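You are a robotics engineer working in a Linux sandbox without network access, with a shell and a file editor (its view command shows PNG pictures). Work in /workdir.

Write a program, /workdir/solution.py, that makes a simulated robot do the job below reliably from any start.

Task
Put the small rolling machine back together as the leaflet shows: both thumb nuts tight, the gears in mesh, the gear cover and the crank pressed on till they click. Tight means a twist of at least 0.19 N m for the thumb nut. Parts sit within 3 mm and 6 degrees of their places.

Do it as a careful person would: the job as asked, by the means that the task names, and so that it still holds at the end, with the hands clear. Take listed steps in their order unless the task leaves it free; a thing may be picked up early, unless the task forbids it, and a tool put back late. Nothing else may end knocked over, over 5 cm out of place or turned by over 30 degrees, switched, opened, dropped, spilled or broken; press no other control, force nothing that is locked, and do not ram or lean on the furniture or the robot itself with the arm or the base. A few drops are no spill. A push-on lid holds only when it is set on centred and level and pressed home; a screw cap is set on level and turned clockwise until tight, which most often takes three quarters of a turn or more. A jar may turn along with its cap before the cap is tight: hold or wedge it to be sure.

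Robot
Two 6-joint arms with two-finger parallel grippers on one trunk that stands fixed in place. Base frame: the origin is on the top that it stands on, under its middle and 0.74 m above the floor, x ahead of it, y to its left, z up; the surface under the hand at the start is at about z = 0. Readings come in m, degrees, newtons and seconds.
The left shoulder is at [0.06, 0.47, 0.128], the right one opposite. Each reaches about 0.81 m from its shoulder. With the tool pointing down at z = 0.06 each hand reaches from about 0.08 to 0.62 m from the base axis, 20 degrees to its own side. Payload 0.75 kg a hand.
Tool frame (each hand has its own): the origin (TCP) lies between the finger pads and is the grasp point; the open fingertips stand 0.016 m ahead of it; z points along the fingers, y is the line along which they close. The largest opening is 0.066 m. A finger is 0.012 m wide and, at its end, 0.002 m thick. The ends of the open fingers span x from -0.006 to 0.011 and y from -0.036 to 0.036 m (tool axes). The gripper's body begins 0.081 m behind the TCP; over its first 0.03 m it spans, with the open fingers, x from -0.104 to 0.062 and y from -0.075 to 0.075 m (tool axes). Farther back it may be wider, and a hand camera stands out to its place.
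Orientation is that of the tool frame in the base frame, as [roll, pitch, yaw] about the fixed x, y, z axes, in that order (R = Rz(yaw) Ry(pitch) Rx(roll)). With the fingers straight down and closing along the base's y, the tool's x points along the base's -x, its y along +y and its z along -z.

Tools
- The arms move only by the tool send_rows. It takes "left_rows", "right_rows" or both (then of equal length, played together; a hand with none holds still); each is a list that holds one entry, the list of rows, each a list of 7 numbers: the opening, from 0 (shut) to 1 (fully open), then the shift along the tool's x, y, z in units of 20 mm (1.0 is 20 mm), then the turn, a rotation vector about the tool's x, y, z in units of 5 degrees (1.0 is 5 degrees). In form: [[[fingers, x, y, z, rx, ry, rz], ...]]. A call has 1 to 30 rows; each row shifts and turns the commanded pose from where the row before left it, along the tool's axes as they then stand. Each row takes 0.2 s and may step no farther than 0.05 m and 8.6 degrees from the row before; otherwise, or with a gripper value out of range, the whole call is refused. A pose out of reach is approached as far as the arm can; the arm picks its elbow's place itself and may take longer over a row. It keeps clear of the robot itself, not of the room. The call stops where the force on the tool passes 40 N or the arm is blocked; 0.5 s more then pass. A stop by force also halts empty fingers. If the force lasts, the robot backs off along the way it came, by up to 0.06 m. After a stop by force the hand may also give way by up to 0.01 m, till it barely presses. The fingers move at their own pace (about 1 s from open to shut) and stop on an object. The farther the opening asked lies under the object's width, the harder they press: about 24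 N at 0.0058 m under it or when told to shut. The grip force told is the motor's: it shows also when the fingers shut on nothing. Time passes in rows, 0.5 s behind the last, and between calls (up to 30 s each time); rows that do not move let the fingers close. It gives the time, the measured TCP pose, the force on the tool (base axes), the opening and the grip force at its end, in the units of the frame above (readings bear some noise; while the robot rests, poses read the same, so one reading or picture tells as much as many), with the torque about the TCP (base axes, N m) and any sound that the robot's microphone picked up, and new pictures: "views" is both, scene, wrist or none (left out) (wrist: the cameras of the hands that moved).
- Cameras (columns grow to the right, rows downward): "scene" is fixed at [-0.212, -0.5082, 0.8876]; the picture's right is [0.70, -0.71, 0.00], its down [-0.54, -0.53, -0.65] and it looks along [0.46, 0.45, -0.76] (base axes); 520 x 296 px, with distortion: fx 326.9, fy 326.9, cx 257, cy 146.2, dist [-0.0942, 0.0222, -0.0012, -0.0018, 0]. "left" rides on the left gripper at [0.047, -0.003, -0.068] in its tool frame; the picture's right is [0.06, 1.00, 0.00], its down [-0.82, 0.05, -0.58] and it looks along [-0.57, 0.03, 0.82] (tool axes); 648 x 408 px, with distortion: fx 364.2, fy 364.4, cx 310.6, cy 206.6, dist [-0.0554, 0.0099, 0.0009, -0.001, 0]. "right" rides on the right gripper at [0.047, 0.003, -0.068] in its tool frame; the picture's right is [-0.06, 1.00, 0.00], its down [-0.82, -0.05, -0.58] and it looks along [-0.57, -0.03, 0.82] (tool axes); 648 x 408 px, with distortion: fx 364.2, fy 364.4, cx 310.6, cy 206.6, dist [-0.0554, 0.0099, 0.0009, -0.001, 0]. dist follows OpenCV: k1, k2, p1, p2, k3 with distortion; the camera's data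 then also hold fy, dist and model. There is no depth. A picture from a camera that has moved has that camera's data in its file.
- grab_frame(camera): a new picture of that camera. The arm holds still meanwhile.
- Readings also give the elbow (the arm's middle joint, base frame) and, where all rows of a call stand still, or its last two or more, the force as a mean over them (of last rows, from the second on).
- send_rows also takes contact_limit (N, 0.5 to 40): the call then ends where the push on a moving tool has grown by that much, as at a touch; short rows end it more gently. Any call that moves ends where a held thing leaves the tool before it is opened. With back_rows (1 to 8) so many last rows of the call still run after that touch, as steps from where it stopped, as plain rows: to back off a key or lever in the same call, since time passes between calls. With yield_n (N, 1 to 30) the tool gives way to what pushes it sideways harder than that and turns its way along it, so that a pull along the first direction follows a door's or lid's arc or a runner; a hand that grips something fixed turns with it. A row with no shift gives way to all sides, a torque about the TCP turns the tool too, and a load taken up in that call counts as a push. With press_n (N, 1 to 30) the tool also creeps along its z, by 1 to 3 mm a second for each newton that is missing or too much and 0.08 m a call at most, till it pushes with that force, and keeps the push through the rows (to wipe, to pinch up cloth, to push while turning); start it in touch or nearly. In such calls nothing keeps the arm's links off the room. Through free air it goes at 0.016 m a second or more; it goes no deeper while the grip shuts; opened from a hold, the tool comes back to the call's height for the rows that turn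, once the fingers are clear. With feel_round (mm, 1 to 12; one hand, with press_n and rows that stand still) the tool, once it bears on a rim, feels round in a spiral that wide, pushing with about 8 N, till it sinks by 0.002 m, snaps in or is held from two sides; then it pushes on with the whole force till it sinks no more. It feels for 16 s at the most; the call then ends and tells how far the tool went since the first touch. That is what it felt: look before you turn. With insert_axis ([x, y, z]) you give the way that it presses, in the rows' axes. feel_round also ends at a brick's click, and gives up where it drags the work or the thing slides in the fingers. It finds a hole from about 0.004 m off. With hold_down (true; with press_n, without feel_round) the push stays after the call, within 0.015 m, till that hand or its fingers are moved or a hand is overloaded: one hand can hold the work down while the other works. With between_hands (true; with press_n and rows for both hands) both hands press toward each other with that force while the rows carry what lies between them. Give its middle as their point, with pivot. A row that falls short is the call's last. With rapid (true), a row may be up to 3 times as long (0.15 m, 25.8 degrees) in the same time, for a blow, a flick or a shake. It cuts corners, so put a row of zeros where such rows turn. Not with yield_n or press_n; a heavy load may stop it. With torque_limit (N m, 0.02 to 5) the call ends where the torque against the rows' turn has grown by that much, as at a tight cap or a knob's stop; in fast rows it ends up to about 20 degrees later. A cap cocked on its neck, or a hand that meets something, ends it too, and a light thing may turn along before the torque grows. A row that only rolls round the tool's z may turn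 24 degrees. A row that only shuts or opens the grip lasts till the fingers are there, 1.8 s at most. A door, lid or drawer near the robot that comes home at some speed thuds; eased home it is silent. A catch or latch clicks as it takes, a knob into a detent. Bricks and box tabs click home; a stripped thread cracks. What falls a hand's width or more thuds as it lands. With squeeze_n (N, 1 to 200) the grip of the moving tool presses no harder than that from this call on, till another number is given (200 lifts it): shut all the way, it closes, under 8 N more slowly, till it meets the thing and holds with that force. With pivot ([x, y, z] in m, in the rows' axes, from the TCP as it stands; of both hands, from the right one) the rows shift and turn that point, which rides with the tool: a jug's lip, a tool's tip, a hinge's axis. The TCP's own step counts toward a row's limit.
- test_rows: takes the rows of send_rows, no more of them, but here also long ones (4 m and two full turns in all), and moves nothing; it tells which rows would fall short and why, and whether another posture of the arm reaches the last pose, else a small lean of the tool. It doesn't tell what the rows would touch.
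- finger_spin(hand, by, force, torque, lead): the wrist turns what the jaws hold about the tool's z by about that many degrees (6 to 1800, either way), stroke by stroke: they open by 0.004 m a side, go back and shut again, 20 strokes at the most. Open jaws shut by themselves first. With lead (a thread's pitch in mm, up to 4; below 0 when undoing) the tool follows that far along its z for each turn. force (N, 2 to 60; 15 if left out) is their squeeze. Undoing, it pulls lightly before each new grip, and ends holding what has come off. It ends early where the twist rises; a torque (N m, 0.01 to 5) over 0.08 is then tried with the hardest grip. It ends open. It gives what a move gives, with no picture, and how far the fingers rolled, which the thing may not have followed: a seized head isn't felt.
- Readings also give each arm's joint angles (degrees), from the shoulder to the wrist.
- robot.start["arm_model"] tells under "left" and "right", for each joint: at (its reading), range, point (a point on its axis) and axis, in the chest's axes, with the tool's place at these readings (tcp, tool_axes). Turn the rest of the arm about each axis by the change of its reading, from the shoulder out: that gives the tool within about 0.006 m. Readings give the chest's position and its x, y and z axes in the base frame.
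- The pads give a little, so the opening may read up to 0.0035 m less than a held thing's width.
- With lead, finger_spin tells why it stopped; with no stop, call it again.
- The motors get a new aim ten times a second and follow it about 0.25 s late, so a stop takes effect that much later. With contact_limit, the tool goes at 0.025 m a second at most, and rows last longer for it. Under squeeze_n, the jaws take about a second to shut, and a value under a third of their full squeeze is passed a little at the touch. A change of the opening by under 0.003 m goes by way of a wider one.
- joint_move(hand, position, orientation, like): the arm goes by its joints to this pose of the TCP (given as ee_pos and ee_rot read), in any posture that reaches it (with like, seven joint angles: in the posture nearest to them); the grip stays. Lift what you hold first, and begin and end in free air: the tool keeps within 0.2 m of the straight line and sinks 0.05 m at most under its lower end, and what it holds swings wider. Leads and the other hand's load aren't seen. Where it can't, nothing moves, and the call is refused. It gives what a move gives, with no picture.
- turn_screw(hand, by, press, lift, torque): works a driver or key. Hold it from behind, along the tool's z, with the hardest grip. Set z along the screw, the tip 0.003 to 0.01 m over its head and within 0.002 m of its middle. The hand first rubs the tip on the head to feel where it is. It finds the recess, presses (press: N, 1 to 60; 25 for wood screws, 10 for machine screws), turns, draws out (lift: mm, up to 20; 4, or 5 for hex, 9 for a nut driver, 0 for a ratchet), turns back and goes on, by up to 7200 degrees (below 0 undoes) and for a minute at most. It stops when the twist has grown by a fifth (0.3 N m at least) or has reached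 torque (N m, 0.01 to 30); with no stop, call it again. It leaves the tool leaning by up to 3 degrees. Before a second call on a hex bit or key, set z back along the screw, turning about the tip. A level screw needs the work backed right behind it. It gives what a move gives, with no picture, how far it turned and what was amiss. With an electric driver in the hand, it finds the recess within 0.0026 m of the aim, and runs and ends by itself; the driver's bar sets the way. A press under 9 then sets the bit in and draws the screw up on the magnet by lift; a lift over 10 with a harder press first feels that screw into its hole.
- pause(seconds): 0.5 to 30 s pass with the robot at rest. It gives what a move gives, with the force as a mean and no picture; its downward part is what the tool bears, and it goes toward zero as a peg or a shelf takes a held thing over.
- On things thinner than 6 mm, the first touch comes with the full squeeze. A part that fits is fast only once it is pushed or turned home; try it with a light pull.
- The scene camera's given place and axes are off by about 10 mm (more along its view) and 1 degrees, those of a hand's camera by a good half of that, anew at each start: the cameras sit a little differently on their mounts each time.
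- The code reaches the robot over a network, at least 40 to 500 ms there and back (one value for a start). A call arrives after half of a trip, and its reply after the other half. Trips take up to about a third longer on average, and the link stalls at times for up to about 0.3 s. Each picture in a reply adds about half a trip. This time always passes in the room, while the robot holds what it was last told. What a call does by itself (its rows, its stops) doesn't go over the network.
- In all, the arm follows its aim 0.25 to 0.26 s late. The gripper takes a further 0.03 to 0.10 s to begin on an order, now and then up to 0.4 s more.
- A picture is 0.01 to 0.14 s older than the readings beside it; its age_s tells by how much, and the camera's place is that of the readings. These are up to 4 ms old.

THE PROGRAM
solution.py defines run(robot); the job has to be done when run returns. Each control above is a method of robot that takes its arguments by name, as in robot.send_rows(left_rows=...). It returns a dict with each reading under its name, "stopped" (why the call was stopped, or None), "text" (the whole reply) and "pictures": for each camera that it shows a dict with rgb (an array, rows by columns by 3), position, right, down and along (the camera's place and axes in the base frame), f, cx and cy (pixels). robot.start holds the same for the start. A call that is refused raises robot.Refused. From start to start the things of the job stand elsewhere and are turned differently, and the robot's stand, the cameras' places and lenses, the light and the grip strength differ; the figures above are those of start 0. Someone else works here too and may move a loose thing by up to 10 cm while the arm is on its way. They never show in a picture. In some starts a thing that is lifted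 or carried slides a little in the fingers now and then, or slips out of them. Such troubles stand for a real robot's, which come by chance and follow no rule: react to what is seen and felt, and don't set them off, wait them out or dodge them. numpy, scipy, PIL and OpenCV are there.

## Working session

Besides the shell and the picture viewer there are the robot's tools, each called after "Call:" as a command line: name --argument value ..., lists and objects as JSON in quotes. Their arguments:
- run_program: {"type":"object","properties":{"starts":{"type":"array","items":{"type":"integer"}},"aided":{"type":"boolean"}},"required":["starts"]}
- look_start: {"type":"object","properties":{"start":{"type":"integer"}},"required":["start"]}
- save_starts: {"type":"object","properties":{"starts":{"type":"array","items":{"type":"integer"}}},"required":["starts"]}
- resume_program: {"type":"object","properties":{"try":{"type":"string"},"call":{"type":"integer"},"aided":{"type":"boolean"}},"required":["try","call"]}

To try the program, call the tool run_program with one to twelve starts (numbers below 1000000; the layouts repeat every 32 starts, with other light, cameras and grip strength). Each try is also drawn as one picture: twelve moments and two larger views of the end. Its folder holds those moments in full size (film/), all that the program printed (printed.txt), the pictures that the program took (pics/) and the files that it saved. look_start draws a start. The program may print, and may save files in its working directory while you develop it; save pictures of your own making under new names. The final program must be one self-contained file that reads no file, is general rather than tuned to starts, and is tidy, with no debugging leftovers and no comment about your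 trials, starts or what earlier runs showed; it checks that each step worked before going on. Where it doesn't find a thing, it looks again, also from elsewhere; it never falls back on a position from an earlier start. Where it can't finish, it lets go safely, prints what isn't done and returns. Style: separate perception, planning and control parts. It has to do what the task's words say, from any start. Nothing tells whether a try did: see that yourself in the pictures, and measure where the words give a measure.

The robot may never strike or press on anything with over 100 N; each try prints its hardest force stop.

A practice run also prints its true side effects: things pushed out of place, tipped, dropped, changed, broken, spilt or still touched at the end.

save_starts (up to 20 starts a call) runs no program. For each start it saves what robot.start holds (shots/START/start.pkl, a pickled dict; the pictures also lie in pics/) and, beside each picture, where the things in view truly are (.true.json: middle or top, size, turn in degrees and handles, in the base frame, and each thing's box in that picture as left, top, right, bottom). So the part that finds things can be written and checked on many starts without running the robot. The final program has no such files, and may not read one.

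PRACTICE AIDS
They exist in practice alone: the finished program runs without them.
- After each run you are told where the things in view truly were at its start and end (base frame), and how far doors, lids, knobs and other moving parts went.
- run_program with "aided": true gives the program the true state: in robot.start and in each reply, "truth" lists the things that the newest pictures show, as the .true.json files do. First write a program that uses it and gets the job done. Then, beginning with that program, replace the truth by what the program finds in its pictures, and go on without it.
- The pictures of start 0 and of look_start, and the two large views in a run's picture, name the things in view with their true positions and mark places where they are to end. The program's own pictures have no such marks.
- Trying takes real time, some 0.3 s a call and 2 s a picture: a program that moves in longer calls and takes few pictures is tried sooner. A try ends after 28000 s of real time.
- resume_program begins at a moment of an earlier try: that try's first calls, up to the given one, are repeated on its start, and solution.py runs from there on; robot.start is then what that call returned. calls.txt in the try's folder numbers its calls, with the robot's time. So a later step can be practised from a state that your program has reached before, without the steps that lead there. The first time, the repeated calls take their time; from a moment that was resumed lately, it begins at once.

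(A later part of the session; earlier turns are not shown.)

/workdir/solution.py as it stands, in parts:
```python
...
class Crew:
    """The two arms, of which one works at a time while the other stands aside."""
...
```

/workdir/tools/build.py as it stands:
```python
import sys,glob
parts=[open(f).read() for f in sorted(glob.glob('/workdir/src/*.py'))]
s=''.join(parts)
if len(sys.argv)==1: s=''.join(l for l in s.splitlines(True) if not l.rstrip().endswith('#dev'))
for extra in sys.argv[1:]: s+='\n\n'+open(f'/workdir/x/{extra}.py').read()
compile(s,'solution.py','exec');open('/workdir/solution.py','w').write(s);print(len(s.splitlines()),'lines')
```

```bash
cd /workdir && cat src/k_fetch.py src/l_fit.py
```

```text
# ---------------------------------------------------------------------------
# Control: fetching parts
# ---------------------------------------------------------------------------

class Fetcher:
    """Brings a part into the hand of an arm that can take it to its goal."""

    RELAY_COST = 1.5

    def __init__(self, crew):
        self.crew, self.bench = crew, crew.bench
        self.source, self.failures = None, {}

    def fetch(self, shape, goal, twins_goal):
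        """Gives the arm that then holds the part."""
        self.failures = dict.fromkeys(self.crew.arms, 0)
        for _ in range(12):
            if not any(part.shape is shape for part in self.bench.parts):
                self.find_again(shape, self.bench.machine.middle)
            arm, part, relay = self.choose([part for part in self.bench.parts if part.shape is shape], goal, twins_goal)
            if not self.take(arm, part, relay or goal):
                self.failures[arm] += 1
            elif relay is None:
                return arm
            else:
                self.put_down(arm, relay)
        raise Trouble("the %s could not be picked up" % shape.name)

    def choose(self, parts, goal, twins_goal):
        """(arm, part, relay) for the part that suits the goal best, with an eye to where its twin has to go."""
        plans = []
        for part in parts:
            cost, arm, relay = self.plan(part, goal)
            if twins_goal and is_tall(part.shape):
                cost += sum(min(self.plan(twin, twins_goal)[0], 50) for twin in parts if twin is not part)
            plans.append((cost, arm, part, relay))
        cost, *best = min(plans, key=lambda plan: plan[0])
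        if cost == np.inf:
            raise Trouble("no arm can bring the %s to its place" % parts[0].shape.name)
        return best

    def planner(self, arm, part):
        return GripPlanner(self.crew.space(arm, part), part.shape)

    def berth_of(self, part):
        """Where a part waits; it has to rise until it is off whatever goes through it."""
        points, lowest = self.bench.machine.skin, part.heights[0]
        through = points[part.distance(points * [1, 1, 0] + part.middle * Z) < 0, 2]
        return Berth(part.pose, max(through.max(initial=0) + 8 * MM - lowest, 36 * MM if part.shape is TUBE else 30 * MM))

    def plan(self, part, goal):
        """(cost, arm, relay): who takes the part, and where it is laid down for a new grip, if it must be."""
        arms, source = self.crew.arms, self.berth_of(part)
        planners, handicaps = [self.planner(arm, part) for arm in arms], [self.failures[arm] for arm in arms]
        plans = [(planner.plan(source, goal)[0] + handicap, arm, None)
                 for planner, handicap, arm in zip(planners, handicaps, arms)]
        if min(plan[0] for plan in plans) > self.RELAY_COST + 1.5 + 3 * is_tall(part.shape):
            cost, giver, relay = plan_relay(planners, handicaps, source, goal, self.bench.table.room(self.bench.things(part)))
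            plans.append((cost + self.RELAY_COST, arms[giver], relay))
        say("plans", part.shape.name, ["%.1f" % plan[0] for plan in plans])  #dev
        return min(plans, key=lambda plan: plan[0])

    def sees(self, picture, part, spread):
        """Correct a part's pose by a picture; gives how well it shows the part there."""
        fit = locate(picture, part.shape, part.pose, spread, self.bench.near(part))
        seen = Thing(part.shape, fit.pose)
        if fit.count < 16 or not has_its_tint(picture, seen):
            return 0
        if part.shape in (BUSH, NUT, GEAR) and part.heights[0] < 3 * MM:
            # The size of so small a thing tells less of its distance than the table does.
            sight = seen.middle - picture.pose[:3, 3]
            fit.pose[:3, 3] += 0.65 * (part.middle - seen.middle)[2] * sight / sight[2]
        if fit.support > 0.5:
            part.pose = fit.pose
        return fit.support

    def sight(self, arm, part):
        """Look at a part from near by; if it is not there, search for it and tell so."""
        shape, pictures, stands = part.shape, [], lean_of(part.pose) < 10 * DEG
        target = apply(part.pose, [0, 0, shape.bounds[1, 2] - 5 * MM]) if stands else part.middle
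        farther = 0.03 * (shape is PLATE) if stands else 0.7 * shape.size
        arm.set_fingers(FULL_OPENING)
        for distance, bearing, across in ((0.15, 0, 5), (0.2, 1, 9), (0.2, -1, 9)):
            picture = self.crew.look(arm, target, distance + farther, bearing + self.failures[arm] // 2, 0.4,
                                     self.bench.near(part))
            if picture:
                spread = rest_spread(shape, part.pose, across, 1.5, 1.5 if is_tall(shape) and stands else 0.3, 0.8 * across)
                if self.sees(picture, part, spread) > 0.5:
                    return True
                pictures.append(picture)
        if pictures:
            say("MISSING", shape.name)  #dev
            self.bench.parts.remove(part)
            self.find_again(shape, part.middle, pictures)
        return not pictures

    def take(self, arm, part, goal):
        """Pick a part up; tells whether the arm then holds it."""
        if not self.sight(arm, part):
            return False
        shape, self.source = part.shape, self.berth_of(part)
        _, grip = self.planner(arm, part).plan(self.source, goal)
        if grip is None:
            return False
        part.pose, width = part.pose @ grip.symmetry, grip.pinch.width * MM
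        T = part.pose @ grip.tool
        above = pose(p=max(clearing(part, T), 0.025) * way_up(T))
        arm.set_fingers(width + SPARE)
        try:
            self.crew.go(arm, arm.joints_for(above @ T))
        except Trouble:
            say("NOTE", short_trace())  #dev
            return False
        if self.sees(arm.picture(), part, rest_spread(shape, part.pose, 1.4, 0.8, 0.3)) < (0.5 if attitude_cost(T) < 0.6 else 0.2):
            return False
        T = part.pose @ grip.tool
        if self.reach(arm, T):
            arm.set_fingers(0)
        say("pick", arm.side, shape.name, "tilt %.0f" % (np.arcsin(T[2, 0]) / DEG), "lean %.0f" % (lean_of(part.pose) / DEG), six(inv(T) @ arm.tool), "open", arm.opening, arm.reply[arm.side + "_grasp_force"], arm.force)  #dev
        if not -3.5 * MM < arm.opening - width < 2.5 * MM:
            arm.set_fingers(width + SPARE)
            arm.move(above @ T)
            arm.aim_known = False
            return False
        astray = untwist(inv(arm.tool) @ T) * [1, 0, 1, 0, 1, shape is CRANK]
        arm.load, arm.pinch = Thing(shape, twist(astray) @ inv(grip.tool)), grip.pinch
        self.bench.parts.remove(part)
        arm.move(pose(p=self.source.rise * way_up(T)) @ arm.tool)
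        arm.see_load(arm.picture(), fresh=True)
        return True

    @staticmethod
    def reach(arm, T):
        """Lower the open fingers to a pose; tells whether they got there."""
        near = pose(p=6 * MM * way_up(T)) @ T
        stopped = arm.move(near)
        arm.settle(near, 2 * MM, 2 * MM, DEG, PAD, 2)
        stopped = stopped or arm.move(T)
        arm.settle(T, 1.1 * MM, 0.9 * MM, 0.8 * DEG, PAD)
        return not stopped and norm(apply(arm.tool, PAD) - apply(T, PAD)) < 3.5 * MM

    def put_down(self, arm, berth):
        """Set the load on a berth, or else on the table wherever that can be done, and enter it as a part that waits."""
        shape, space = arm.load.shape, self.crew.space(arm, hand=hand_on(arm.pinch))
        room = self.bench.table.room(self.bench.things())
        rests = resting(shape)[::-1 if is_tall(shape) and shape is not TUBE else 1]
        others = (other for rest in rests for berths in table_berths(room, shape, rest, lambda T: softness(arm.chain, T))
                  for other in berths)
        for berth in itertools.chain([berth], others):
            for _, place in place_options(space, shape, inv(arm.load.pose), berth)[:1]:
                return self.set_on(arm, place, berth.rise)
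        raise Trouble("there is no place for the %s" % shape.name)

    def set_on(self, arm, place, rise):
        self.crew.go(arm, arm.joints_for(shift(z=rise) @ place @ inv(arm.load.pose)))
        arm.see_load(arm.picture())
        T = place @ inv(arm.load.pose)
        arm.move(shift(z=rise) @ T)
        arm.settle(shift(z=rise) @ T, point=arm.load.pose[:3, 3], up=3 * MM, tries=3)
        arm.move(shift(z=4 * MM) @ T)
        arm.settle(shift(z=4 * MM) @ T, MM, 1.5 * MM, point=arm.load.pose[:3, 3], tries=3)
        arm.move(shift(z=-MM) @ T, pace=0.003, free=False)
        part = settled(arm.let_go(), 10 * DEG)
        self.bench.parts.append(part)
        say("put", arm.side, part.shape.name, "tilt %.0f" % (np.arcsin(T[2, 0]) / DEG), "lean %.0f" % (lean_of(part.pose) / DEG), part.middle / MM)  #dev
        arm.move(shift(z=max(clearing(part, arm.tool), 0.025)) @ arm.tool)

    def find_again(self, shape, near, pictures=()):
        """Look for a part that has been moved or dropped, and enter it."""
        self.bench.parts.append(self.crew.look_for(shape, near, self.bench.things(), pictures))
        say("FOUND", shape.name, self.bench.parts[-1].middle / MM, "lean %.0f" % (lean_of(self.bench.parts[-1].pose) / DEG))  #dev


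# ---------------------------------------------------------------------------
# Control: setting a part into the machine
# ---------------------------------------------------------------------------

def machine_spread(machine, across, up, lean, turn):
    return spread_about([0, 0, machine.shape.points[:, 2].mean()], across, across, up, lean, lean, turn)


def see_machine(bench, picture, hiding):
    """Correct the machine's pose by a picture; tells whether it shows the machine there."""
    machine, others = bench.machine, hiding + bench.near(bench.machine)
    middle = machine.shape.points.mean(0)
    level = upright([*apply(machine.pose, middle)[:2], middle[2]], yaw_of(machine.pose)) @ pose(p=-middle)
    fit = track(picture, machine.shape, level, machine_spread(machine, 1, 0.7, 0.2, 0.4),
                machine_spread(machine, 5, 1, 0.3, 3), others)
    if fit.support > 0.55 and fit.count > 30:
        machine.pose = fit.pose
        return True
    return False


def see_fitted(picture, machine, step, yaw):
    """How a part stands off its place, as a pose in the place's frame; None if the picture does not show it."""
    place, shape = machine.pose @ step.place(yaw), step.shape
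    guesses = [place @ pose(rot(lean * DEG * Y)) for lean in ((-4, -2, 0, 2, 4) if shape is WIPER else (0,))]
    fit = max((locate(picture, shape, guess, rest_spread(shape, guess, 0.8, 4, 1), [machine]) for guess in guesses),
              key=lambda fit: fit.evidence)
    say("CHECK", shape.name, "%.2f" % fit.support, six(inv(place) @ fit.pose), fit.count)  #dev
    return inv(place) @ fit.pose if fit.support > 0.5 and fit.count > 15 else None


class Fitting:
    """Takes the part that an arm holds down through the gates of its step; heights are in mm."""

    TRIALS = [(r * np.cos(a), r * np.sin(a), turn) for r, a, turn in
              zip(np.sqrt(np.linspace(-0.6, 7, 40).clip(0)), np.arange(40) * 2.4, itertools.cycle((0, 0, 1, -1, 0)))]

    def __init__(self, crew, arm, step, yaw):
        self.crew, self.bench, self.arm, self.step, self.yaw = crew, crew.bench, arm, step, yaw
        self.top, self.fall, arm.latched = step.rest + step.rise / MM, 0, False

    def tool_at(self, height, x=0, y=0, turn=0):
        turn *= {GEAR: 4, PLATE: 0.3}.get(self.step.shape, 1) * DEG
        place = upright(np.array([self.step.x + x, y, height]) * MM, self.yaw + turn)
        return self.bench.machine.pose @ place @ inv(self.arm.load.pose)

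    @property
    def height(self):
        return apply(inv(self.bench.machine.pose), self.arm.held.pose[:3, 3])[2] / MM

    def tell(self, *words):  #dev
        say("  ", *words, six(inv(self.bench.machine.pose @ upright((self.step.x * MM, 0, 0), self.yaw)) @ self.arm.held.pose), self.arm.force)  #dev

    def run(self):
        """Set the part in; where that fails, it is lifted out of the machine again."""
        self.inspect()
        try:
            for gate in self.step.gates:
                self.pass_gate(gate)
            if self.fall > MM:
                self.descend(self.step.rest + self.fall / MM)
            else:
                self.press_home()
        except Trouble:
            if self.arm.load:
                self.lift_out()
            raise

    def lift_out(self):
        self.arm.move(shift(z=max(self.top - self.height, 0) * MM) @ self.arm.tool, pace=0.006, free=False)

    def see(self):
        picture = self.arm.picture()
        self.arm.see_load(picture, [self.bench.machine])
        return see_machine(self.bench, picture, [self.arm.held])

    def inspect(self):
        """Measure part and machine in one picture from a lookout, and hover over the place."""
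        crew, arm, step, machine = self.crew, self.arm, self.step, self.bench.machine
        berth = step.berth(machine, self.yaw)
        options = place_options(crew.space(arm, hand=hand_on(arm.pinch)), step.shape, inv(arm.load.pose), berth)
        self.fall = (options[0][1] - berth.pose)[2, 3] if options else berth.falls[-1]
        if options:
            self.yaw = yaw_of(inv(machine.pose) @ options[0][1])
        elif not is_tall(step.shape):
            raise Trouble("the %s cannot be set in as it is held" % step.shape.name)
        lookouts = plan_inspection(crew.space(arm), arm.preview, machine, machine_spread(machine, 4, 1, 0.3, 1.5),
                                   np.array([step.x, 0, step.gates[-1]]) * MM, self.tool_at(self.top))
        for lookout, rise in itertools.islice(lookouts, 4):
            crew.go(arm, arm.joints_for(lookout))
            if self.see():
                arm.move(shift(z=rise) @ self.tool_at(self.top))
                arm.move(self.tool_at(self.top))
                return
        crew.find_machine()
        raise Trouble("the machine is not where it was")

    def look_again(self, gate, n):
        """Before a new try at a gate: the part may have given way in the fingers."""
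        if gate == self.step.gates[0] and n % (4 if is_tall(self.step.shape) else 8) == 0:
            self.lift_out()
            self.inspect()
        elif not is_tall(self.step.shape):
            self.hover(gate + 3, (0, 0, 0), False, 0)
            self.see()

    def hover(self, height, trial, free, tries):
        """Hold the part at a height over its place; tells whether it got down there."""
        T = self.tool_at(height, *trial)
        self.descend(height + 12)
        self.arm.move(T, pace=0.005, free=False)
        if self.height > height + 3.5 and self.arm.force[2] > 8:
            self.tell("NOTE blocked")  #dev
            self.arm.move(self.tool_at(self.height + 4), free=False)
            return False
        self.arm.settle(T, 0.6 * MM, 1.5 * MM, point=self.arm.load.pose[:3, 3], tries=tries, free=free)
        return True

    def descend(self, height):
        """Go down a stretch on which nothing should be in the way."""
        while self.height > height + 4:
            goal = max(height, self.height - 20)
            self.arm.move(self.tool_at(goal), pace=0.006, free=False)
            if self.height > goal + 7:
                raise Trouble("the %s is stuck on its way down" % self.step.shape.name)
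            if goal == height:
                break

    def pass_gate(self, gate):
        """Peck lightly at a gate, a little to all sides if need be, until the part goes through."""
        free, through = gate == self.step.gates[0], max(gate - 3, self.step.rest + 2.3)
        for n, trial in enumerate(self.TRIALS):
            if n:
                self.look_again(gate, n)
            if not self.hover(gate + 3, trial, free, 6 if free else 2):
                continue
            self.tell("hover")  #dev
            self.arm.move(self.tool_at(gate - 3.5, *trial), pace=0.003, free=False)
            self.tell("PECK", gate, n)  #dev
            if self.height < gate - 1.2 or self.arm.force[2] < 3:
                self.arm.move(self.tool_at(gate - 6.5, *trial), pace=0.003, free=False)
                self.tell("on")  #dev
                if self.height < through:
                    return
        raise Trouble("the %s does not go in" % self.step.shape.name)

    def press_home(self):
        arm, step = self.arm, self.step
        self.descend(step.rest + 8)
        for depth in (3, 6, 9, 13, 17, 22):
            arm.move(self.tool_at(step.rest - depth), pace=0.003, free=False)
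            self.tell("seat", depth)  #dev
            if arm.latched if step.clicks else self.height < step.rest + 2 or depth > 6:
                break
        else:
            raise Trouble("the %s does not click home" % step.shape.name)
        # A light pull undoes the click, so such a part is let go while it is still pressed.
        arm.move(shift(z=-2 * MM) @ arm.tool if step.clicks else self.tool_at(self.height + 0.5), free=False)


class NutDriver:
    """Turns a nut down its thread, stroke by stroke, and tightens it."""

    OPENING, SEATED, TIGHT = 0.031, 0.15, 0.22

    def __init__(self, crew, nut):
        self.crew, self.bench, self.nut = crew, crew.bench, nut
        plans = [(*plan_stroke(crew.space(arm, nut, hand=hand_shape(24, 7)), nut.pose), arm) for arm in crew.arms]
        _, self.grips, self.arm = min(plans, key=lambda plan: plan[0])
        say("stroke plans", ["%.1f" % plan[0] for plan in plans], self.grips and (len(self.grips), 180 - lean_of(self.grips[0]) / DEG))  #dev
        if self.grips is None:
            raise Trouble("no arm can turn the thumb nut")

    def run(self):
        arm = self.arm
        arm.set_fingers(self.OPENING + 5 * MM)
        self.crew.go(arm, arm.joints_for(shift(z=0.03) @ self.nut.pose @ self.grips[0]))
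        self.see(4)
        arm.move(self.nut.pose @ self.grips[0])
        turned, tight = 0, False
        while turned < 14 * 360 * DEG and not tight:
            seated, angle = self.stroke(self.grips, torque_limit=self.SEATED)
            tight = seated and self.tighten()
            turned += angle + 2 * np.pi * seated
        arm.move(shift(z=0.03) @ arm.tool)
        if not tight:
            raise Trouble("the thumb nut does not get tight")

    def see(self, across):
        nut = self.nut
        fit = locate(self.arm.picture(), NUT, nut.pose, rest_spread(NUT, nut.pose, across, 1, 0.1), [self.bench.machine])
        if fit.support > 0.5:
            place = np.r_[fit.pose[:2, 3], np.clip(fit.pose[2, 3], PLATE_TOP * MM, (PLATE_TOP + THREAD) * MM)]
            nut.pose = pose(nut.pose[:3, :3], place)
            say("   nut at", fit.pose[:3, 3] / MM)  #dev

    def stroke(self, grips, **limit):
        """Grip the nut, turn through these grips and go back open; gives whether the twist rose so far, and the angle."""
        arm = self.arm
        self.see(1.5)
        arm.settle(self.nut.pose @ grips[0], 0.8 * MM, 1.0 * MM, 2 * DEG, PAD * Z, 4)
        arm.set_fingers(0)
        if abs(arm.opening - PINCHES[NUT][0].width * MM) > 3.5 * MM:
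            raise Trouble("the fingers do not find the thumb nut")
        joints, before = [arm.joints_for(self.nut.pose @ grip) for grip in grips], arm.tool
        stopped = arm.follow(joints[1:], free=False, **limit) or ""
        angle = -yaw_of(arm.tool @ inv(before)) % (2 * np.pi)
        say("  stroke %.0f" % (angle / DEG), limit, stopped[:50], arm.torque, arm.force, arm.opening)  #dev
        arm.set_fingers(self.OPENING)
        here = np.argmin([travel(q, arm.q) for q in joints])
        arm.follow(joints[here:0:-1 if grips is self.grips else -3] + joints[:1])
        return "torque" in stopped, angle if angle < 350 * DEG else 0

    def tighten(self):
        """Turn slowly until the twist has twice been well over what is asked; tells whether it got there."""
        grips = [upright((0, 0, 0), -2.5 * DEG * k) @ self.grips[0] @ shift(-2.5 * MM) for k in range(20)]
        reached = 0
        for _ in range(6):
            reached += self.stroke(grips, torque_limit=self.TIGHT)[0]
            if reached == 2:
                # A stop twists back a little, so the last stroke runs on until the fingers slip.
                self.stroke(grips[:12])
                return True
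        return False


def nudge_wiper(crew, step):
    """Push a wiper that leans outward in its slot upright with the shut fingertips."""
    machine, side = crew.bench.machine, np.sign(step.x)
    plans = [(*plan_nudge(crew.space(arm, hand=hand_shape(0)), machine.pose, side), arm) for arm in crew.arms]
    _, poses, arm = min(plans, key=lambda plan: plan[0])
    if poses is None:
        raise Trouble("no arm can reach the wiper that leans")
    arm.set_fingers(0)
    crew.go(arm, arm.joints_for(poses[0]))
    before = machine.pose
    see_machine(crew.bench, arm.picture(), [])
    outside, beside, pushed = (machine.pose @ inv(before) @ T for T in poses)
    near = blend(beside, outside, 0.25)
    arm.move(near)
    arm.settle(near, 0.7 * MM, 2 * MM, DEG)
    for T in (beside, pushed, pushed, beside):
        arm.move(T, pace=0.002)
        say("NOTE nudge" if T is pushed else "  nudge", arm.side, apply(inv(machine.pose) @ arm.tool, [4 * MM, 0, 16 * MM]) / MM, arm.force)  #dev
    arm.move(outside)
```

```bash
cd /workdir && cat src/m_job.py; cat x/pk.py x/dev.py x/e10.py; cat tools/sm.py tools/feas.py
```

```text
# ---------------------------------------------------------------------------
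# Control: the steps of the leaflet
# ---------------------------------------------------------------------------

class Job:
    def __init__(self, robot):
        self.crew = Crew(robot)
        self.bench, self.fetcher = self.crew.bench, Fetcher(self.crew)
        self.done, self.gear_turn = 0, 0.0

    def run(self):
        Survey(self.crew).run()
        self.assemble()

    def assemble(self):
        for step in STEPS[self.done:]:
            keep(self, "step %d %s" % (self.done, step.shape.name))  #dev
            self.do(step)
            self.done += 1
            self.bench.machine.shape = machine_shape(self.done)
            if step.shape is WIPER:
                self.straighten(step)
        keep(self, "step 15 wipers")  #dev
        for step in STEPS:
            if step.shape is WIPER:
                self.straighten(step)

    def goal(self, step):
        return step.berth(self.bench.machine, self.yaw_for(step))

    def yaw_for(self, step):
        """A part's turn in the machine; the second gear's teeth go between those of the first."""
        return TOOTH / 2 - self.gear_turn if step.shape is GEAR and step.x < 0 else 0.0

    def do(self, step):
        for _ in range(6):
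            try:
                part = self.set_in(step)
            except Dropped as drop:
                say("DROPPED", step.shape.name, drop.part.middle / MM)  #dev
                self.fetcher.find_again(step.shape, drop.part.middle)
                continue
            if part and self.sits(step, part):
                if step.shape is NUT:
                    NutDriver(self.crew, part).run()
                self.bench.parts.remove(part)
                return
        raise Trouble("the %s does not sit in its place" % step.shape.name)

    def set_in(self, step):
        """Fetch a part, set it into the machine and let go of it; gives the part, or None if it was put back."""
        twins = [self.goal(later) for later in STEPS[self.done + 1:] if later.shape is step.shape]
        arm = self.fetcher.fetch(step.shape, self.goal(step), twins[0] if twins else None)
        for _ in range(3):
            try:
                Fitting(self.crew, arm, step, self.yaw_for(step)).run()
                break
            except Dropped:
                raise
            except Trouble:
                say("NOTE", short_trace())  #dev
                continue
        else:
            self.fetcher.put_down(arm, self.fetcher.source)
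            return None
        part = arm.let_go()
        self.bench.parts.append(part)
        arm.move(shift(z=max(clearing(part, arm.tool), step.rise if step.rise < 0.06 else 0)) @ arm.tool)
        return part

    def measure(self, step, yaw):
        """How a part stands off its place, from a look across the machine; None if it is not seen there."""
        crew, machine, arm = self.crew, self.bench.machine, self.crew.active
        arm.set_fingers(FULL_OPENING)
        across = wrap(yaw_of(machine.pose) + np.pi / 2 - yaw_to(arm.chain.shoulder - machine.middle), np.pi)
        for bearing in across + np.array([0, np.pi, 0.7, -0.7]):
            middle = Thing(step.shape, machine.pose @ step.place(yaw)).middle
            picture = crew.look(arm, middle, 0.24 if is_tall(step.shape) else 0.18, bearing, 0.7)
            if picture and see_machine(self.bench, picture, []):
                off = see_fitted(picture, Thing(machine_shape(self.done, step), machine.pose), step, yaw)
                if off is not None:
                    return off
        return None

    def sits(self, step, part):
        """Look whether a part sits in its place, and note where it is."""
        shape, machine = step.shape, self.bench.machine
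        yaw, fast = yaw_of(inv(machine.pose) @ part.pose), self.crew.active.latched or not step.clicks
        off = self.measure(step, yaw)
        if off is None:
            return not self.lies_about(part) and fast
        part.pose = machine.pose @ step.place(yaw) @ off
        if shape is GEAR and step.x > 0:
            self.gear_turn = yaw + yaw_of(off)
        if shape is CRANK and abs(yaw + yaw_of(off)) > 4 * DEG:
            return False
        return fast and off[2, 3] < (2.5 if shape is PLATE else 4) * MM

    def lies_about(self, part):
        """Whether a part that was felt to go home but is not seen there lies on the table; it is then entered there."""
        try:
            part.pose = self.crew.look_for(part.shape, part.middle, self.bench.things(part), most=6).pose
        except Trouble:
            return False
        return True

    def straighten(self, step):
        """A wiper can stay leaning outward in its slot; it is then pushed upright."""
        for _ in range(4):
            off = self.measure(step, 0.0)
            if off is None or np.sign(step.x) * apply(off, WIPER.bounds.mean(0))[0] < 2 * MM:
                return
            nudge_wiper(self.crew, step)
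        raise Trouble("a wiper does not stay upright")

    def stand_clear(self):
        """Put back what a hand still holds, and move it away from the machine."""
        for arm in self.crew.arms:
            if arm.load:
                self.fetcher.put_down(arm, self.fetcher.source)
        if self.crew.active:
            self.crew.park(self.crew.active)


def run(robot):
    job = Job(robot)
    for stage in (job.run, job.stand_clear):
        try:
            stage()
        except Exception as trouble:
            left = [step.shape.name for step in STEPS[job.done:]]
            print("Stopped: %s. Not fitted: %s." % (trouble, ", ".join(left) or "nothing"))
import pickle,io,types
def _shapes():
    d={v.name:v for v in list(globals().values()) if isinstance(v,Shape)}
    for k in range(len(STEPS)+1): machine_shape(k).key=f'machine{k}';d[f'machine{k}']=machine_shape(k)
    for k in range(len(STEPS)+1):
        for i,t in enumerate(STEPS): machine_shape(k,t).key=f'machine{k}-{i}';d[f'machine{k}-{i}']=machine_shape(k,t)
    return d
SHAPES=_shapes()
def key(sh): return getattr(sh,'key',sh.name)
class Pk(pickle.Pickler):
    def persistent_id(s,o):
        if isinstance(o,Shape): return ('shape',key(o)) if key(o) in SHAPES else ('none',0)
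        if isinstance(o,type) and globals().get(o.__name__) is o and o.__module__==Shape.__module__: return ('class',o.__name__)
        if type(o).__name__=='Tap': return ('robot',0)
        if isinstance(o,Pinch): return ('pinch',[(k.name,i) for k,v in PINCHES.items() for i,p in enumerate(v) if p is o][0])
        if isinstance(o,Step): return ('step',[i for i,t in enumerate(STEPS) if t is o][0])
    def reducer_override(s,o):
        if isinstance(o,Picture): return (object.__new__,(Picture,),{k:(v.astype(np.uint8) if k=='free' else v) for k,v in o.__dict__.items() if k in('size','focal','centre','lens','pose','free','joints')})
        if isinstance(o,Arm): return (object.__new__,(Arm,),o.__dict__|dict(reply={k:v for k,v in o.reply.items() if k!='pictures'}))
        return NotImplemented
def dump(o,path):
    import gzip
    with gzip.open(path,'wb',1) as f: Pk(f).dump(o)
def load(path,robot=None):
    import gzip
    class U(pickle.Unpickler):
        def persistent_load(s,p): return SHAPES[p[1]] if p[0]=='shape' else globals()[p[1]] if p[0]=='class' else robot if p[0]=='robot' else STEPS[p[1]] if p[0]=='step' else PINCHES[SHAPES[p[1][0]]][p[1][1]] if p[0]=='pinch' else None
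    o=U(gzip.open(path,'rb')).load()
    if isinstance(o[0],Job):
        o[0].fetcher.failures=dict.fromkeys(o[0].crew.arms,0)
        for a in o[0].crew.arms: a.__dict__.setdefault('latched',False)
    return o
import time,os,traceback
cv2.setNumThreads(1)
np.set_printoptions(precision=2,suppress=True,linewidth=220)
LOGF=open('log.txt','w');T0=time.time();TAP=[None];SHOTS=[];VERB=[0]
def say(*a): print(TAP[0].n if TAP[0] else 0,*a,file=LOGF,flush=True)
class Tap:
    def __init__(s,robot): s.r=robot;s.start=robot.start;s.Refused=robot.Refused;s.n=0;s.truth=list(robot.start.get('truth',[]));TAP[0]=s;s.clock=0
    def __getattr__(s,k):
        f=getattr(s.r,k)
        def g(**kw):
            d=f(**kw);s.n+=1;s.clock=d.get('clock',s.clock)
            if d.get('truth'): s.truth=d['truth']
            extra=[l for l in d['text'].split('\n') if not l.startswith(('clock','left_','right_','chest','left joints','right joints','stops so far','hardest press'))]
            if extra: say('   #',k,' | '.join(extra)[:400])
            return d
        return g
def six(D): return np.r_[D[:3,3]/MM,rotvec(D[:3,:3])/DEG]
_send=Arm.send
def send(s,aims,*a,**k):
    q0=s.q;c0=s.aim;r=_send(s,aims,*a,**k)
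    if VERB[0]: say('    ',s.side[0],len(aims),'daim',(aims[-1]-c0)/DEG,'dq',(s.q-q0)/DEG,'lead',(s.aim-s.q)/DEG,'p',s.tool[:3,3]/MM,'F',s.force)
    return r
Arm.send=send
_picture=Arm.picture
def picture(s):
    p=_picture(s);d=s.reply['pictures'][s.side];p.shot=dict(i=len(SHOTS),data={k:v for k,v in d.items() if k!='rgb'},jpg=cv2.imencode('.jpg',p.rgb,[1,96,cv2.IMWRITE_JPEG_SAMPLING_FACTOR,cv2.IMWRITE_JPEG_SAMPLING_FACTOR_444])[1],q=s.q,side=s.side,pose=p.pose,tool=s.tool,opening=s.opening,n=s.robot.n,truth=s.robot.truth,fits=[],tag='');SHOTS.append(p.shot);return p
Arm.picture=picture
_locate=locate;QUIET=('sightings','<genexpr>','fit_mount')
def locate(p,shape,guess,spread,others=()):
    f=_locate(p,shape,guess,spread,others);who=sys._getframe(1).f_code.co_name
    if who=='track': return f
    if hasattr(p,'shot') and who not in QUIET:
        p.shot['fits'].append((key(shape),guess,f.pose,spread,[(key(t.shape),t.pose) for t in others]));p.shot['tag']=who
        say('   loc',p.shot['i'],who,key(shape),round(f.support,2),f.count,six(inv(guess)@f.pose).round(1))
    return f
import sys
def keep(obj,name):
    dump((obj,TAP[0].n,TAP[0].truth),f'state_{TAP[0].n}.gz');say('STATE',name,'clock %.0f wall %.0f cpu %.0f'%(TAP[0].clock,time.time()-T0,time.process_time()))
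def finish():
    import resource;pickle.dump(SHOTS,open('shots.pkl','wb'));say('END clock %.0f wall %.0f cpu %.0f MB %.0f'%(TAP[0].clock,time.time()-T0,time.process_time(),resource.getrusage(0).ru_maxrss/1024))
def true_pose(t): return upright([*t['centre'][:2],t['foot_top_z'][0]],t['yaw']*DEG)@shift(-.0327*(t['name']=='crank'))
_track=track
def track(p,shape,guess,tight,wide,others=()):
    f=_track(p,shape,guess,tight,wide,others);who=sys._getframe(1).f_code.co_name
    if hasattr(p,'shot'):
        p.shot['fits'].append((key(shape),guess,f.pose,(tight,wide),[(key(t.shape),t.pose) for t in others]));p.shot['tag']=who
        say('   trk',p.shot['i'],who,key(shape),round(f.support,2),f.count,six(inv(guess)@f.pose).round(1))
    return f
def short_trace():
    e=sys.exc_info();return repr(e[1])+' @ '+' < '.join('%s:%d'%(f.name,f.lineno) for f in traceback.extract_tb(e[2])[::-1])
def run(robot):
    if RESUME:
        job,n,truth=load(RESUME,Tap(robot));TAP[0].n=n
        for a in job.crew.arms: a.read(robot.start)
    else: job=Job(Tap(robot))
    try:
        job.assemble() if RESUME else job.run()
        say('RESULT done')
    except Exception:
        say('RESULT failed at',job.done,short_trace());keep(job,'failed')
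    try: job.stand_clear()
    except Exception: say('CLEAR',short_trace())
    finish()
RESUME=None
# compact summary of runs: sm.py 034
import re,sys,glob
for d in sorted(glob.glob('/workdir/runs/%s*'%sys.argv[1])):
    out=[];pe={};st=0
    for l in open(d+'/log.txt'):
        w=l.split()
        if len(w)<2: continue
        def flush():
            global st
            if pe: out.append('p'+','.join('%s:%d'%kv for kv in pe.items() if kv[1]>1)) if max(pe.values())>1 else None;pe.clear()
            if st: out.append('s%d'%st);st=0
        if w[1]=='STATE' and w[2]=='step': flush();out.append('|'+w[3])
        elif w[1]=='PECK': pe[w[2]]=pe.get(w[2],0)+1
        elif w[1]=='stroke' and w[2]!='plans': st+=1
        elif w[1]=='pick': flush();out.append(w[2][0].upper()+('' if w[w.index('tilt')+1] in('0','-0') else w[w.index('tilt')+1]))
        elif w[1] in('MISSING','DROPPED','FOUND','CLEAR','NOTE'): flush();out.append(w[1]+'@'+w[0] if w[1]!='NOTE' else '<'+' '.join(w[2:])+'@'+w[0]+'>')
        elif w[1]=='CHECK':
            n=[float(x) for x in re.findall(r'-?\d+\.\d*',l)]
            if n[0]<.6 or abs(n[3])>1.5: flush();out.append('chk(%.2f,%.1f)'%(n[0],n[3]))
        elif w[1]=='#' and ('stopped' in l or 'leant' in l or 'thud' in l or 'reach' in l) and 'torque grew' not in l: flush();out.append('#'+('thud' if 'thud' in l else 'leant' if 'leant' in l else 'reach' if 'reach' in l else 'stop')+'@'+w[0])
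        elif w[1]=='RESULT': flush();out.append('=> '+' '.join(w[2:])[:200])
        elif w[1]=='END': out.append(' '.join([w[0]]+w[2:]))
    print(d.split('/')[-1],' '.join(out))
# offline: plan every step of the job from surveyed states: feas.py 037 [more prefixes]
exec(open('/workdir/tools/ld.py').read())
def first(d):
    f=sorted(glob.glob(d+'/state_*.gz'),key=lambda s:int(s.split('_')[-1][:-3]));return f[0] if f else None
def feas(path):
    job,n,tr=load(path);crew=job.crew;b=job.bench;f=job.fetcher;o=[];t0=time.time()
    if job.done or b.machine is None or b.rack is None: return 'no survey'
    for a in crew.arms: a.q=crew.parked(a)
    crew.active=None
    for step in STEPS:
        parts=[p for p in b.parts if p.shape is step.shape];goal=job.goal(step);tw=[job.goal(l) for l in STEPS[job.done+1:] if l.shape is step.shape]
        if not parts: o.append('?')
        else:
            try:
                arm,part,relay=f.choose(parts,goal,tw[0] if tw else None)
                c,g=f.planner(arm,part).plan(f.berth_of(part),relay or goal);t=arm.side[0].upper()+'%d'%round(np.arcsin(g.tool[2,0])/DEG)
                if relay:
                    c2,g,arm=min(((*f.planner(a,part).plan(relay,goal),a) for a in crew.arms),key=lambda o:o[0]);t+='>%s%d'%(arm.side[0].upper(),round(np.arcsin(g.tool[2,0])/DEG));c=max(c,c2)
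                fall=(place_options(crew.space(arm,part,hand=hand_on(g.pinch)),step.shape,g.tool,goal)[0][1]-goal.pose)[2,3]
                if fall>.001: t+='f%.0f'%(fall/MM)
                o.append(t+('(%.0f)'%c if c>3 else ''))
            except Trouble: o.append('XXX');part=parts[0]
            b.parts.remove(part)
        if step.shape is NUT:
            nut=Thing(NUT,goal.pose);pl=[(*plan_stroke(crew.space(a,hand=hand_shape(24,7)),nut.pose),a) for a in crew.arms];c,g,a=min(pl,key=lambda p:p[0])
            o.append('[XXX]' if g is None else '[%s%d/%d]'%(a.side[0],len(g),round(180-lean_of(g[0])/DEG)))
        job.done+=1;b.machine.shape=machine_shape(job.done)
    for side in (1,-1):
        c=[plan_nudge(crew.space(a,hand=hand_shape(0)),b.machine.pose,side)[0] for a in crew.arms];o.append('n%.1f'%min(c))
    return 'w%.0f '%(b.wall/MM)+' '.join(o)+' %.0fs'%(time.time()-t0)
if __name__=='__main__':
    for d in sorted(sum((glob.glob('/workdir/runs/%s*'%a) for a in sys.argv[1:]),[])):
        if first(d): print(d[14:],feas(first(d)),flush=True)
```

```bash
cd /workdir
python tools/build.py pk dev e10 && python -m pyflakes solution.py 2>/dev/null | head; cp -r src /tmp/src_0230
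```

```text
2901 lines
```

Call:
run_program --starts '[24,25,18,15]' --aided true

```text
start 24: the program ran to its end; ended at 1811 s after 1002 calls; force stops 0; side effects: none; picture: runs/048_start24/film.png
truly, at the start (base frame, m): end housing middle [0.193, -0.032, 0.078], turned 66.0 degrees; long roller middle [0.348, 0.413, 0.093], turned -63.0 degrees; short roller middle [0.375, 0.36, 0.085], turned -63.0 degrees; side plate middle [0.329, -0.135, 0.015], turned -78.0 degrees; blue wiper middle [0.286, 0.382, 0.066], turned -63.0 degrees; spacer tube middle [0.402, 0.306, 0.075], turned -63.0 degrees; nylon bush middle [0.228, 0.179, 0.007], turned -113.0 degrees; brass gear middle [0.319, 0.033, 0.005], turned -1.0 degrees; blue wiper middle [0.312, 0.328, 0.066], turned -63.0 degrees; spacer tube middle [0.339, 0.275, 0.075], turned -63.0 degrees; nylon bush middle [0.177, 0.13, 0.007], turned -174.0 degrees; brass gear middle [0.415, 0.163, 0.005], turned 61.0 degrees; thumb nut middle [0.425, -0.225, 0.009], turned -125.0 degrees; thumb nut middle [0.221, -0.161, 0.009], turned -39.0 degrees; gear cover middle [0.164, -0.242, 0.013], turned 14.0 degrees; crank middle [0.31, 0.154, 0.018], turned -100.0 degrees
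truly, at the end (base frame, m): end housing middle [0.189, -0.032, 0.078], turned 68.0 degrees; long roller middle [0.194, -0.02, 0.099], turned -112.0 degrees; short roller middle [0.184, -0.044, 0.091], turned -141.0 degrees; side plate middle [0.188, -0.032, 0.139], turned -113.0 degrees; blue wiper middle [0.201, -0.002, 0.074], turned 68.0 degrees; spacer tube middle [0.209, 0.018, 0.081], turned -137.0 degrees; blue wiper middle [0.177, -0.062, 0.074], turned -112.0 degrees; spacer tube middle [0.168, -0.082, 0.081], turned 93.0 degrees; thumb nut middle [0.168, -0.082, 0.15], turned -117.0 degrees; thumb nut middle [0.209, 0.018, 0.15], turned -4.0 degrees; gear cover middle [0.188, -0.032, 0.155], turned 68.0 degrees; crank middle [0.107, -0.259, 0.009], turned 89.0 degrees; clear barrel middle [0.29, -0.51, 0.056], turned -90.0 degrees; knurled head middle [0.28, -0.43, 0.011], turned -90.0 degrees; teal end cap middle [0.27, -0.365, 0.008], turned 90.0 degrees; pine parts block middle [0.341, 0.346, 0.02], turned -63.0 degrees
solution.py:1600: RuntimeWarning: invalid value encountered in arcsin
  tilt, slope = np.pi - lean_of(tool), abs(np.arcsin(tool[2, 1]))
solution.py:533: RuntimeWarning: invalid value encountered in arccos
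  return min(((np.arccos(min((T @ turn)[2, :3] @ rest[2, :3], 1)), index, T @ turn) for turn in thing.shape.symmetries

start 25: the program ran to its end; ended at 1413 s after 711 calls; force stops 0; side effects: none; picture: runs/048_start25/film.png
truly, at the start (base frame, m): end housing middle [0.3, 0.112, 0.078], turned -76.0 degrees; long roller middle [0.326, 0.371, 0.093], turned -85.0 degrees; short roller middle [0.331, 0.311, 0.085], turned -85.0 degrees; side plate middle [0.357, -0.122, 0.015], turned -79.0 degrees; blue wiper middle [0.256, 0.365, 0.066], turned -85.0 degrees; spacer tube middle [0.336, 0.251, 0.075], turned -85.0 degrees; nylon bush middle [0.177, -0.206, 0.007], turned -14.0 degrees; brass gear middle [0.184, 0.086, 0.005], turned -113.0 degrees; blue wiper middle [0.261, 0.305, 0.066], turned -85.0 degrees; spacer tube middle [0.267, 0.245, 0.075], turned -85.0 degrees; nylon bush middle [0.39, 0.153, 0.007], turned -51.0 degrees; brass gear middle [0.258, 0.004, 0.005], turned 151.0 degrees; thumb nut middle [0.16, 0.158, 0.009], turned -44.0 degrees; thumb nut middle [0.207, 0.001, 0.009], turned -73.0 degrees; gear cover middle [0.206, -0.114, 0.013], turned 144.0 degrees; crank middle [0.233, 0.455, 0.018], turned 133.0 degrees
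truly, at the end (base frame, m): end housing middle [0.297, 0.113, 0.078], turned -74.0 degrees; long roller middle [0.3, 0.1, 0.099], turned -136.0 degrees; short roller middle [0.293, 0.126, 0.091], turned -150.0 degrees; side plate middle [0.297, 0.114, 0.139], turned -74.0 degrees; blue wiper middle [0.305, 0.083, 0.074], turned -74.0 degrees; spacer tube middle [0.311, 0.062, 0.081], turned -106.0 degrees; nylon bush middle [0.293, 0.126, 0.143], turned -12.0 degrees; brass gear middle [0.184, 0.086, 0.005], turned -113.0 degrees; blue wiper middle [0.288, 0.144, 0.074], turned -74.0 degrees; spacer tube middle [0.282, 0.166, 0.081], turned -106.0 degrees; nylon bush middle [0.3, 0.101, 0.143], turned -176.0 degrees; brass gear middle [0.258, 0.004, 0.005], turned 151.0 degrees; thumb nut middle [0.312, 0.061, 0.15], turned -79.0 degrees; thumb nut middle [0.282, 0.165, 0.15], turned -121.0 degrees; gear cover middle [0.206, -0.114, 0.013], turned 144.0 degrees; crank middle [0.233, 0.455, 0.018], turned 133.0 degrees

start 18: the program ran to its end; ended at 2188 s after 1138 calls; force stops 0; side effects: none; picture: runs/048_start18/film.png
truly, at the start (base frame, m): end housing middle [0.332, 0.062, 0.078], turned -19.0 degrees; long roller middle [0.307, 0.381, 0.093], turned -90.0 degrees; short roller middle [0.307, 0.321, 0.085], turned -90.0 degrees; side plate middle [0.356, -0.113, 0.015], turned -107.0 degrees; blue wiper middle [0.237, 0.381, 0.066], turned -90.0 degrees; spacer tube middle [0.308, 0.261, 0.075], turned -90.0 degrees; nylon bush middle [0.184, 0.107, 0.007], turned -97.0 degrees; brass gear middle [0.221, 0.175, 0.005], turned -69.0 degrees; blue wiper middle [0.237, 0.321, 0.066], turned -90.0 degrees; spacer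 tube middle [0.238, 0.261, 0.075], turned -90.0 degrees; nylon bush middle [0.227, 0.042, 0.007], turned 68.0 degrees; brass gear middle [0.155, -0.105, 0.005], turned 163.0 degrees; thumb nut middle [0.214, -0.221, 0.009], turned -175.0 degrees; thumb nut middle [0.052, -0.116, 0.009], turned 35.0 degrees; gear cover middle [0.229, -0.13, 0.013], turned 76.0 degrees; crank middle [0.413, 0.25, 0.018], turned 90.0 degrees
truly, at the end (base frame, m): end housing middle [0.338, 0.075, 0.078], turned -14.0 degrees; long roller middle [0.351, 0.072, 0.099], turned -120.0 degrees; short roller middle [0.325, 0.078, 0.091], turned -75.0 degrees; side plate middle [0.338, 0.076, 0.139], turned -15.0 degrees; blue wiper middle [0.307, 0.083, 0.074], turned -14.0 degrees; spacer tube middle [0.285, 0.089, 0.081], turned -58.0 degrees; blue wiper middle [0.369, 0.067, 0.074], turned -14.0 degrees; spacer tube middle [0.39, 0.062, 0.081], turned -76.0 degrees; thumb nut middle [0.39, 0.062, 0.15], turned 133.0 degrees; thumb nut middle [0.285, 0.089, 0.15], turned -72.0 degrees; gear cover middle [0.338, 0.076, 0.155], turned 166.0 degrees; crank middle [0.383, 0.064, 0.187], turned -14.0 degrees; clear barrel middle [0.29, -0.51, 0.056], turned -90.0 degrees; knurled head middle [0.28, -0.43, 0.011], turned -90.0 degrees; teal end cap middle [0.27, -0.365, 0.008], turned 90.0 degrees; pine parts block middle [0.27, 0.321, 0.02], turned -90.0 degrees

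start 15: the program ran to its end; ended at 583 s after 225 calls; force stops 0; side effects: none; picture: runs/048_start15/film.png
truly, at the start (base frame, m): end housing middle [0.111, 0.175, 0.078], turned -152.0 degrees; long roller middle [0.381, 0.298, 0.093], turned -87.0 degrees; short roller middle [0.384, 0.238, 0.085], turned -87.0 degrees; side plate middle [0.302, -0.094, 0.015], turned -85.0 degrees; blue wiper middle [0.311, 0.295, 0.066], turned -87.0 degrees; spacer tube middle [0.387, 0.178, 0.075], turned -87.0 degrees; nylon bush middle [0.285, 0.099, 0.007], turned -2.0 degrees; brass gear middle [0.125, -0.1, 0.005], turned 8.0 degrees; blue wiper middle [0.314, 0.235, 0.066], turned -87.0 degrees; spacer tube middle [0.317, 0.175, 0.075], turned -87.0 degrees; nylon bush middle [0.058, -0.103, 0.007], turned 118.0 degrees; brass gear middle [0.385, 0.021, 0.005], turned -26.0 degrees; thumb nut middle [0.086, -0.206, 0.009], turned -40.0 degrees; thumb nut middle [0.22, 0.143, 0.009], turned 79.0 degrees; gear cover middle [0.294, -0.287, 0.013], turned -17.0 degrees; crank middle [0.238, 0.386, 0.018], turned 40.0 degrees
truly, at the end (base frame, m): end housing middle [0.111, 0.175, 0.078], turned -152.0 degrees; long roller middle [0.099, 0.169, 0.099], turned 146.0 degrees; short roller middle [0.122, 0.181, 0.091], turned 132.0 degrees; side plate middle [0.302, -0.094, 0.015], turned -85.0 degrees; blue wiper middle [0.082, 0.16, 0.074], turned -152.0 degrees; spacer tube middle [0.386, 0.179, 0.075], turned -87.0 degrees; nylon bush middle [0.285, 0.099, 0.007], turned -2.0 degrees; brass gear middle [0.125, -0.1, 0.005], turned 8.0 degrees; blue wiper middle [0.139, 0.19, 0.074], turned 28.0 degrees; spacer tube middle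 [0.316, 0.175, 0.075], turned -87.0 degrees; nylon bush middle [0.058, -0.103, 0.007], turned 118.0 degrees; brass gear middle [0.385, 0.021, 0.005], turned -26.0 degrees; thumb nut middle [0.086, -0.206, 0.009], turned -40.0 degrees; thumb nut middle [0.22, 0.143, 0.009], turned 79.0 degrees; gear cover middle [0.294, -0.287, 0.013], turned -17.0 degrees; crank middle [0.238, 0.386, 0.018], turned 40.0 degrees
```

```bash
cd /workdir && python tools/sm.py 048; for s in 24 25 15; do echo == $s; grep -E "EXAMINED|FOUND|MISSING|DROPPED|NOTE|RESULT|CLEAR| put |plans" runs/048_start$s/log.txt | tail -22 | cut -c1-260; done
```

```text
048_start15 |0 L1 |1 L1 |2 L9 chk(0.80,1.8) |3 L9 chk(0.88,5.7) => failed at 3 Trouble('the blue wiper could not be picked up') @ fetch:2274 < set_in:2720 < do:2705 < assemble:2685 < run:2680 < run:2894 225 clock 583 wall 567 cpu 239 MB 413
048_start18 |0 L |1 L |2 L9 |3 L-9 p26:5 |4 R60 R61 p156:3 chk(0.81,-1.7) |5 L |6 R L p140:10 |7 L-9 |8 MISSING@535 FOUND@546 L9 |9 R-24 chk(0.78,-2.0) s16 |10 R-19 chk(0.69,-2.4) s11 |11 L <Trouble('the brass gear is stuck on its way down') @ descend:2545 < press_home:2569 < run:2483 < set_in:2723@926> <Trouble('the brass gear is stuck on its way down') @ descend:2545 < press_home:2569 < run:2483 < set_in:2723@935> <Trouble('the brass gear is stuck on its way down') @ descend:2545 < press_home:2569 < run:2483 < set_in:2723@945> L |12 L-9 p160:2 |13 L-19 |14 MISSING@1081 FOUND@1091 L p183:2 |15 => done 1138 clock 2188 wall 1960 cpu 305 MB 413
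048_start24 |0 L |1 L |2 L9 p26:2 |3 L p26:5 chk(0.99,-2.1) |4 L |5 L24 |6 R |7 L-9 |8 L-9 |9 R chk(0.95,-2.1) s11 |10 R chk(0.81,-1.6) s10 |11 L |12 R-9 |13 R |14 L #stop@768 DROPPED@768 FOUND@787 R #reach@822 #reach@823 #reach@824 #reach@825 #reach@826 #reach@827 #reach@828 #reach@829 #reach@830 R42 #reach@840 #reach@841 #reach@842 #reach@843 #reach@844 #reach@845 #reach@846 #reach@847 #reach@848 R42 #reach@858 #reach@859 #reach@860 #reach@861 #reach@862 #reach@863 #reach@864 #reach@865 #reach@866 R42 #reach@876 #reach@877 #reach@878 #reach@879 #reach@880 #reach@881 #reach@882 #reach@883 #reach@884 R42 #reach@894 #reach@895 #reach@896 #reach@897 #reach@898 #reach@899 #reach@900 #reach@901 #reach@902 R42 #reach@914 #reach@915 #reach@916 #reach@917 #reach@918 #reach@919 #reach@920 #reach@921 #reach@922 R42 #reach@934 #reach@935 #reach@936 #reach@937 #reach@938 #reach@939 #reach@940 #reach@941 #reach@942 R43 #reach@954 #reach@955 #reach@956 #reach@957 #reach@958 #reach@959 #reach@960 #reach@961 #reach@962 R43 #reach@972 #reach@973 #reach@974 #reach@975 #reach@976 #reach@977 #reach@978 #reach@979 #reach@980 R42 #reach@990 #reach@991 #reach@992 #reach@993 #reach@994 #reach@995 #reach@996 #reach@997 #reach@998 R42 => failed at 14 Trouble('the crank could not be picked up') @ fetch:2274 < set_in:2720 < do:2705 < assemble:2685 < run:2680 < run:2894 1002 clock 1811 wall 1519 cpu 163 MB 462
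048_start25 |0 L |1 L |2 L9 p26:4 |3 L-9 p26:2 |4 L |5 L1 |6 R L9 p156:3,140:5 |7 L9 |8 L-36 |9 L chk(0.82,-2.0) s10 |10 L chk(0.85,-2.6) s11 |11 => failed at 11 Trouble('no arm can bring the brass gear to its place') @ choose:2286 < fetch:2267 < set_in:2720 < do:2705 < assemble:2685 < run:2680 < run:2894 711 clock 1413 wall 1342 cpu 191 MB 419
== 24
661 plans brass gear ['1.3', '5.9']
693 plans brass gear ['2.1', '1.5']
725 plans gear cover ['inf', '0.5']
753 plans crank ['1.5', 'inf']
768 DROPPED crank [284.57  90.29  98.63]
781 EXAMINED crank 3 0.58 [471.07 -28.71   3.7   10.79   3.68  93.54] [467.52 -21.83  13.92  69.67  69.21  68.52]
787 EXAMINED crank 3 0.78 [293.94  58.82   7.68  94.52 -38.87 -47.41] [326.03  12.01   9.34 -50.   -97.59  90.28]
787 FOUND crank [293.12  29.02   8.7 ] lean 90
787 plans crank ['inf', 'inf', '6.4']
794 plans crank ['inf', 'inf', '7.4']
814 put right crank tilt -0 lean 90 [ 110.11 -258.51    8.7 ]
815 plans crank ['inf', '4.2', '6.0']
832 plans crank ['inf', '5.2', '7.0']
850 plans crank ['inf', '6.2', '8.0']
868 plans crank ['inf', '7.2', '9.0']
886 plans crank ['inf', '8.2', '10.0']
904 plans crank ['inf', '9.2', '11.0']
924 plans crank ['inf', '10.2', '12.0']
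944 plans crank ['inf', '11.2', '13.0']
964 plans crank ['inf', '12.2', '14.0']
982 plans crank ['inf', '13.2', '15.0']
1000 RESULT failed at 14 Trouble('the crank could not be picked up') @ fetch:2274 < set_in:2720 < do:2705 < assemble:2685 < run:2680 < run:2894
== 25
173 plans blue wiper ['1.3', 'inf']
210 plans spacer tube ['1.5', 'inf']
210 plans spacer tube ['0.9', '13.7']
210 plans spacer tube ['1.5', '9.4']
210 plans spacer tube ['1.0', 'inf']
248 plans spacer tube ['0.9', '13.7']
284 plans side plate ['3.9', '5.2', '3.5']
307 put right side plate tilt 0 lean 0 [130.7    0.71   3.  ]
308 plans side plate ['1.1', '6.7']
383 plans nylon bush ['1.9', 'inf']
383 plans nylon bush ['4.9', '4.7', '4.5']
414 plans nylon bush ['4.4', '5.4', '4.5']
451 plans thumb nut ['1.0', '3.1']
451 plans thumb nut ['0.7', '4.3']
457 plans thumb nut ['2.0', '3.1']
457 plans thumb nut ['1.7', '4.3']
489 stroke plans ['1.6', '6.2'] (22, np.float64(8.537736562175269e-07))
583 plans thumb nut ['0.5', '6.9']
612 stroke plans ['1.1', 'inf'] (22, np.float64(8.537736562175269e-07))
709 plans brass gear ['inf', 'inf', 'inf']
709 plans brass gear ['inf', 'inf', 'inf']
709 RESULT failed at 11 Trouble('no arm can bring the brass gear to its place') @ choose:2286 < fetch:2267 < set_in:2720 < do:2705 < assemble:2685 < run:2680 < run:2894
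== 15
65 plans long roller ['0.1', 'inf']
93 plans short roller ['0.2', 'inf']
122 plans blue wiper ['0.9', 'inf']
122 plans blue wiper ['1.1', 'inf']
122 plans blue wiper ['0.9', 'inf']
122 plans blue wiper ['1.1', 'inf']
150 plans blue wiper ['1.1', 'inf']
176 plans blue wiper ['4.8', 'inf']
180 plans blue wiper ['5.8', 'inf']
184 plans blue wiper ['6.8', 'inf', '9.4']
188 plans blue wiper ['7.8', 'inf', '10.4']
192 plans blue wiper ['8.8', 'inf', '11.4']
196 plans blue wiper ['9.8', 'inf', '12.4']
200 plans blue wiper ['10.8', 'inf', '13.4']
204 plans blue wiper ['11.8', 'inf', '14.4']
208 plans blue wiper ['12.8', 'inf', '15.4']
212 plans blue wiper ['13.8', 'inf', '16.4']
216 plans blue wiper ['14.8', 'inf', '17.4']
220 plans blue wiper ['15.8', 'inf', '18.4']
224 RESULT failed at 3 Trouble('the blue wiper could not be picked up') @ fetch:2274 < set_in:2720 < do:2705 < assemble:2685 < run:2680 < run:2894
```

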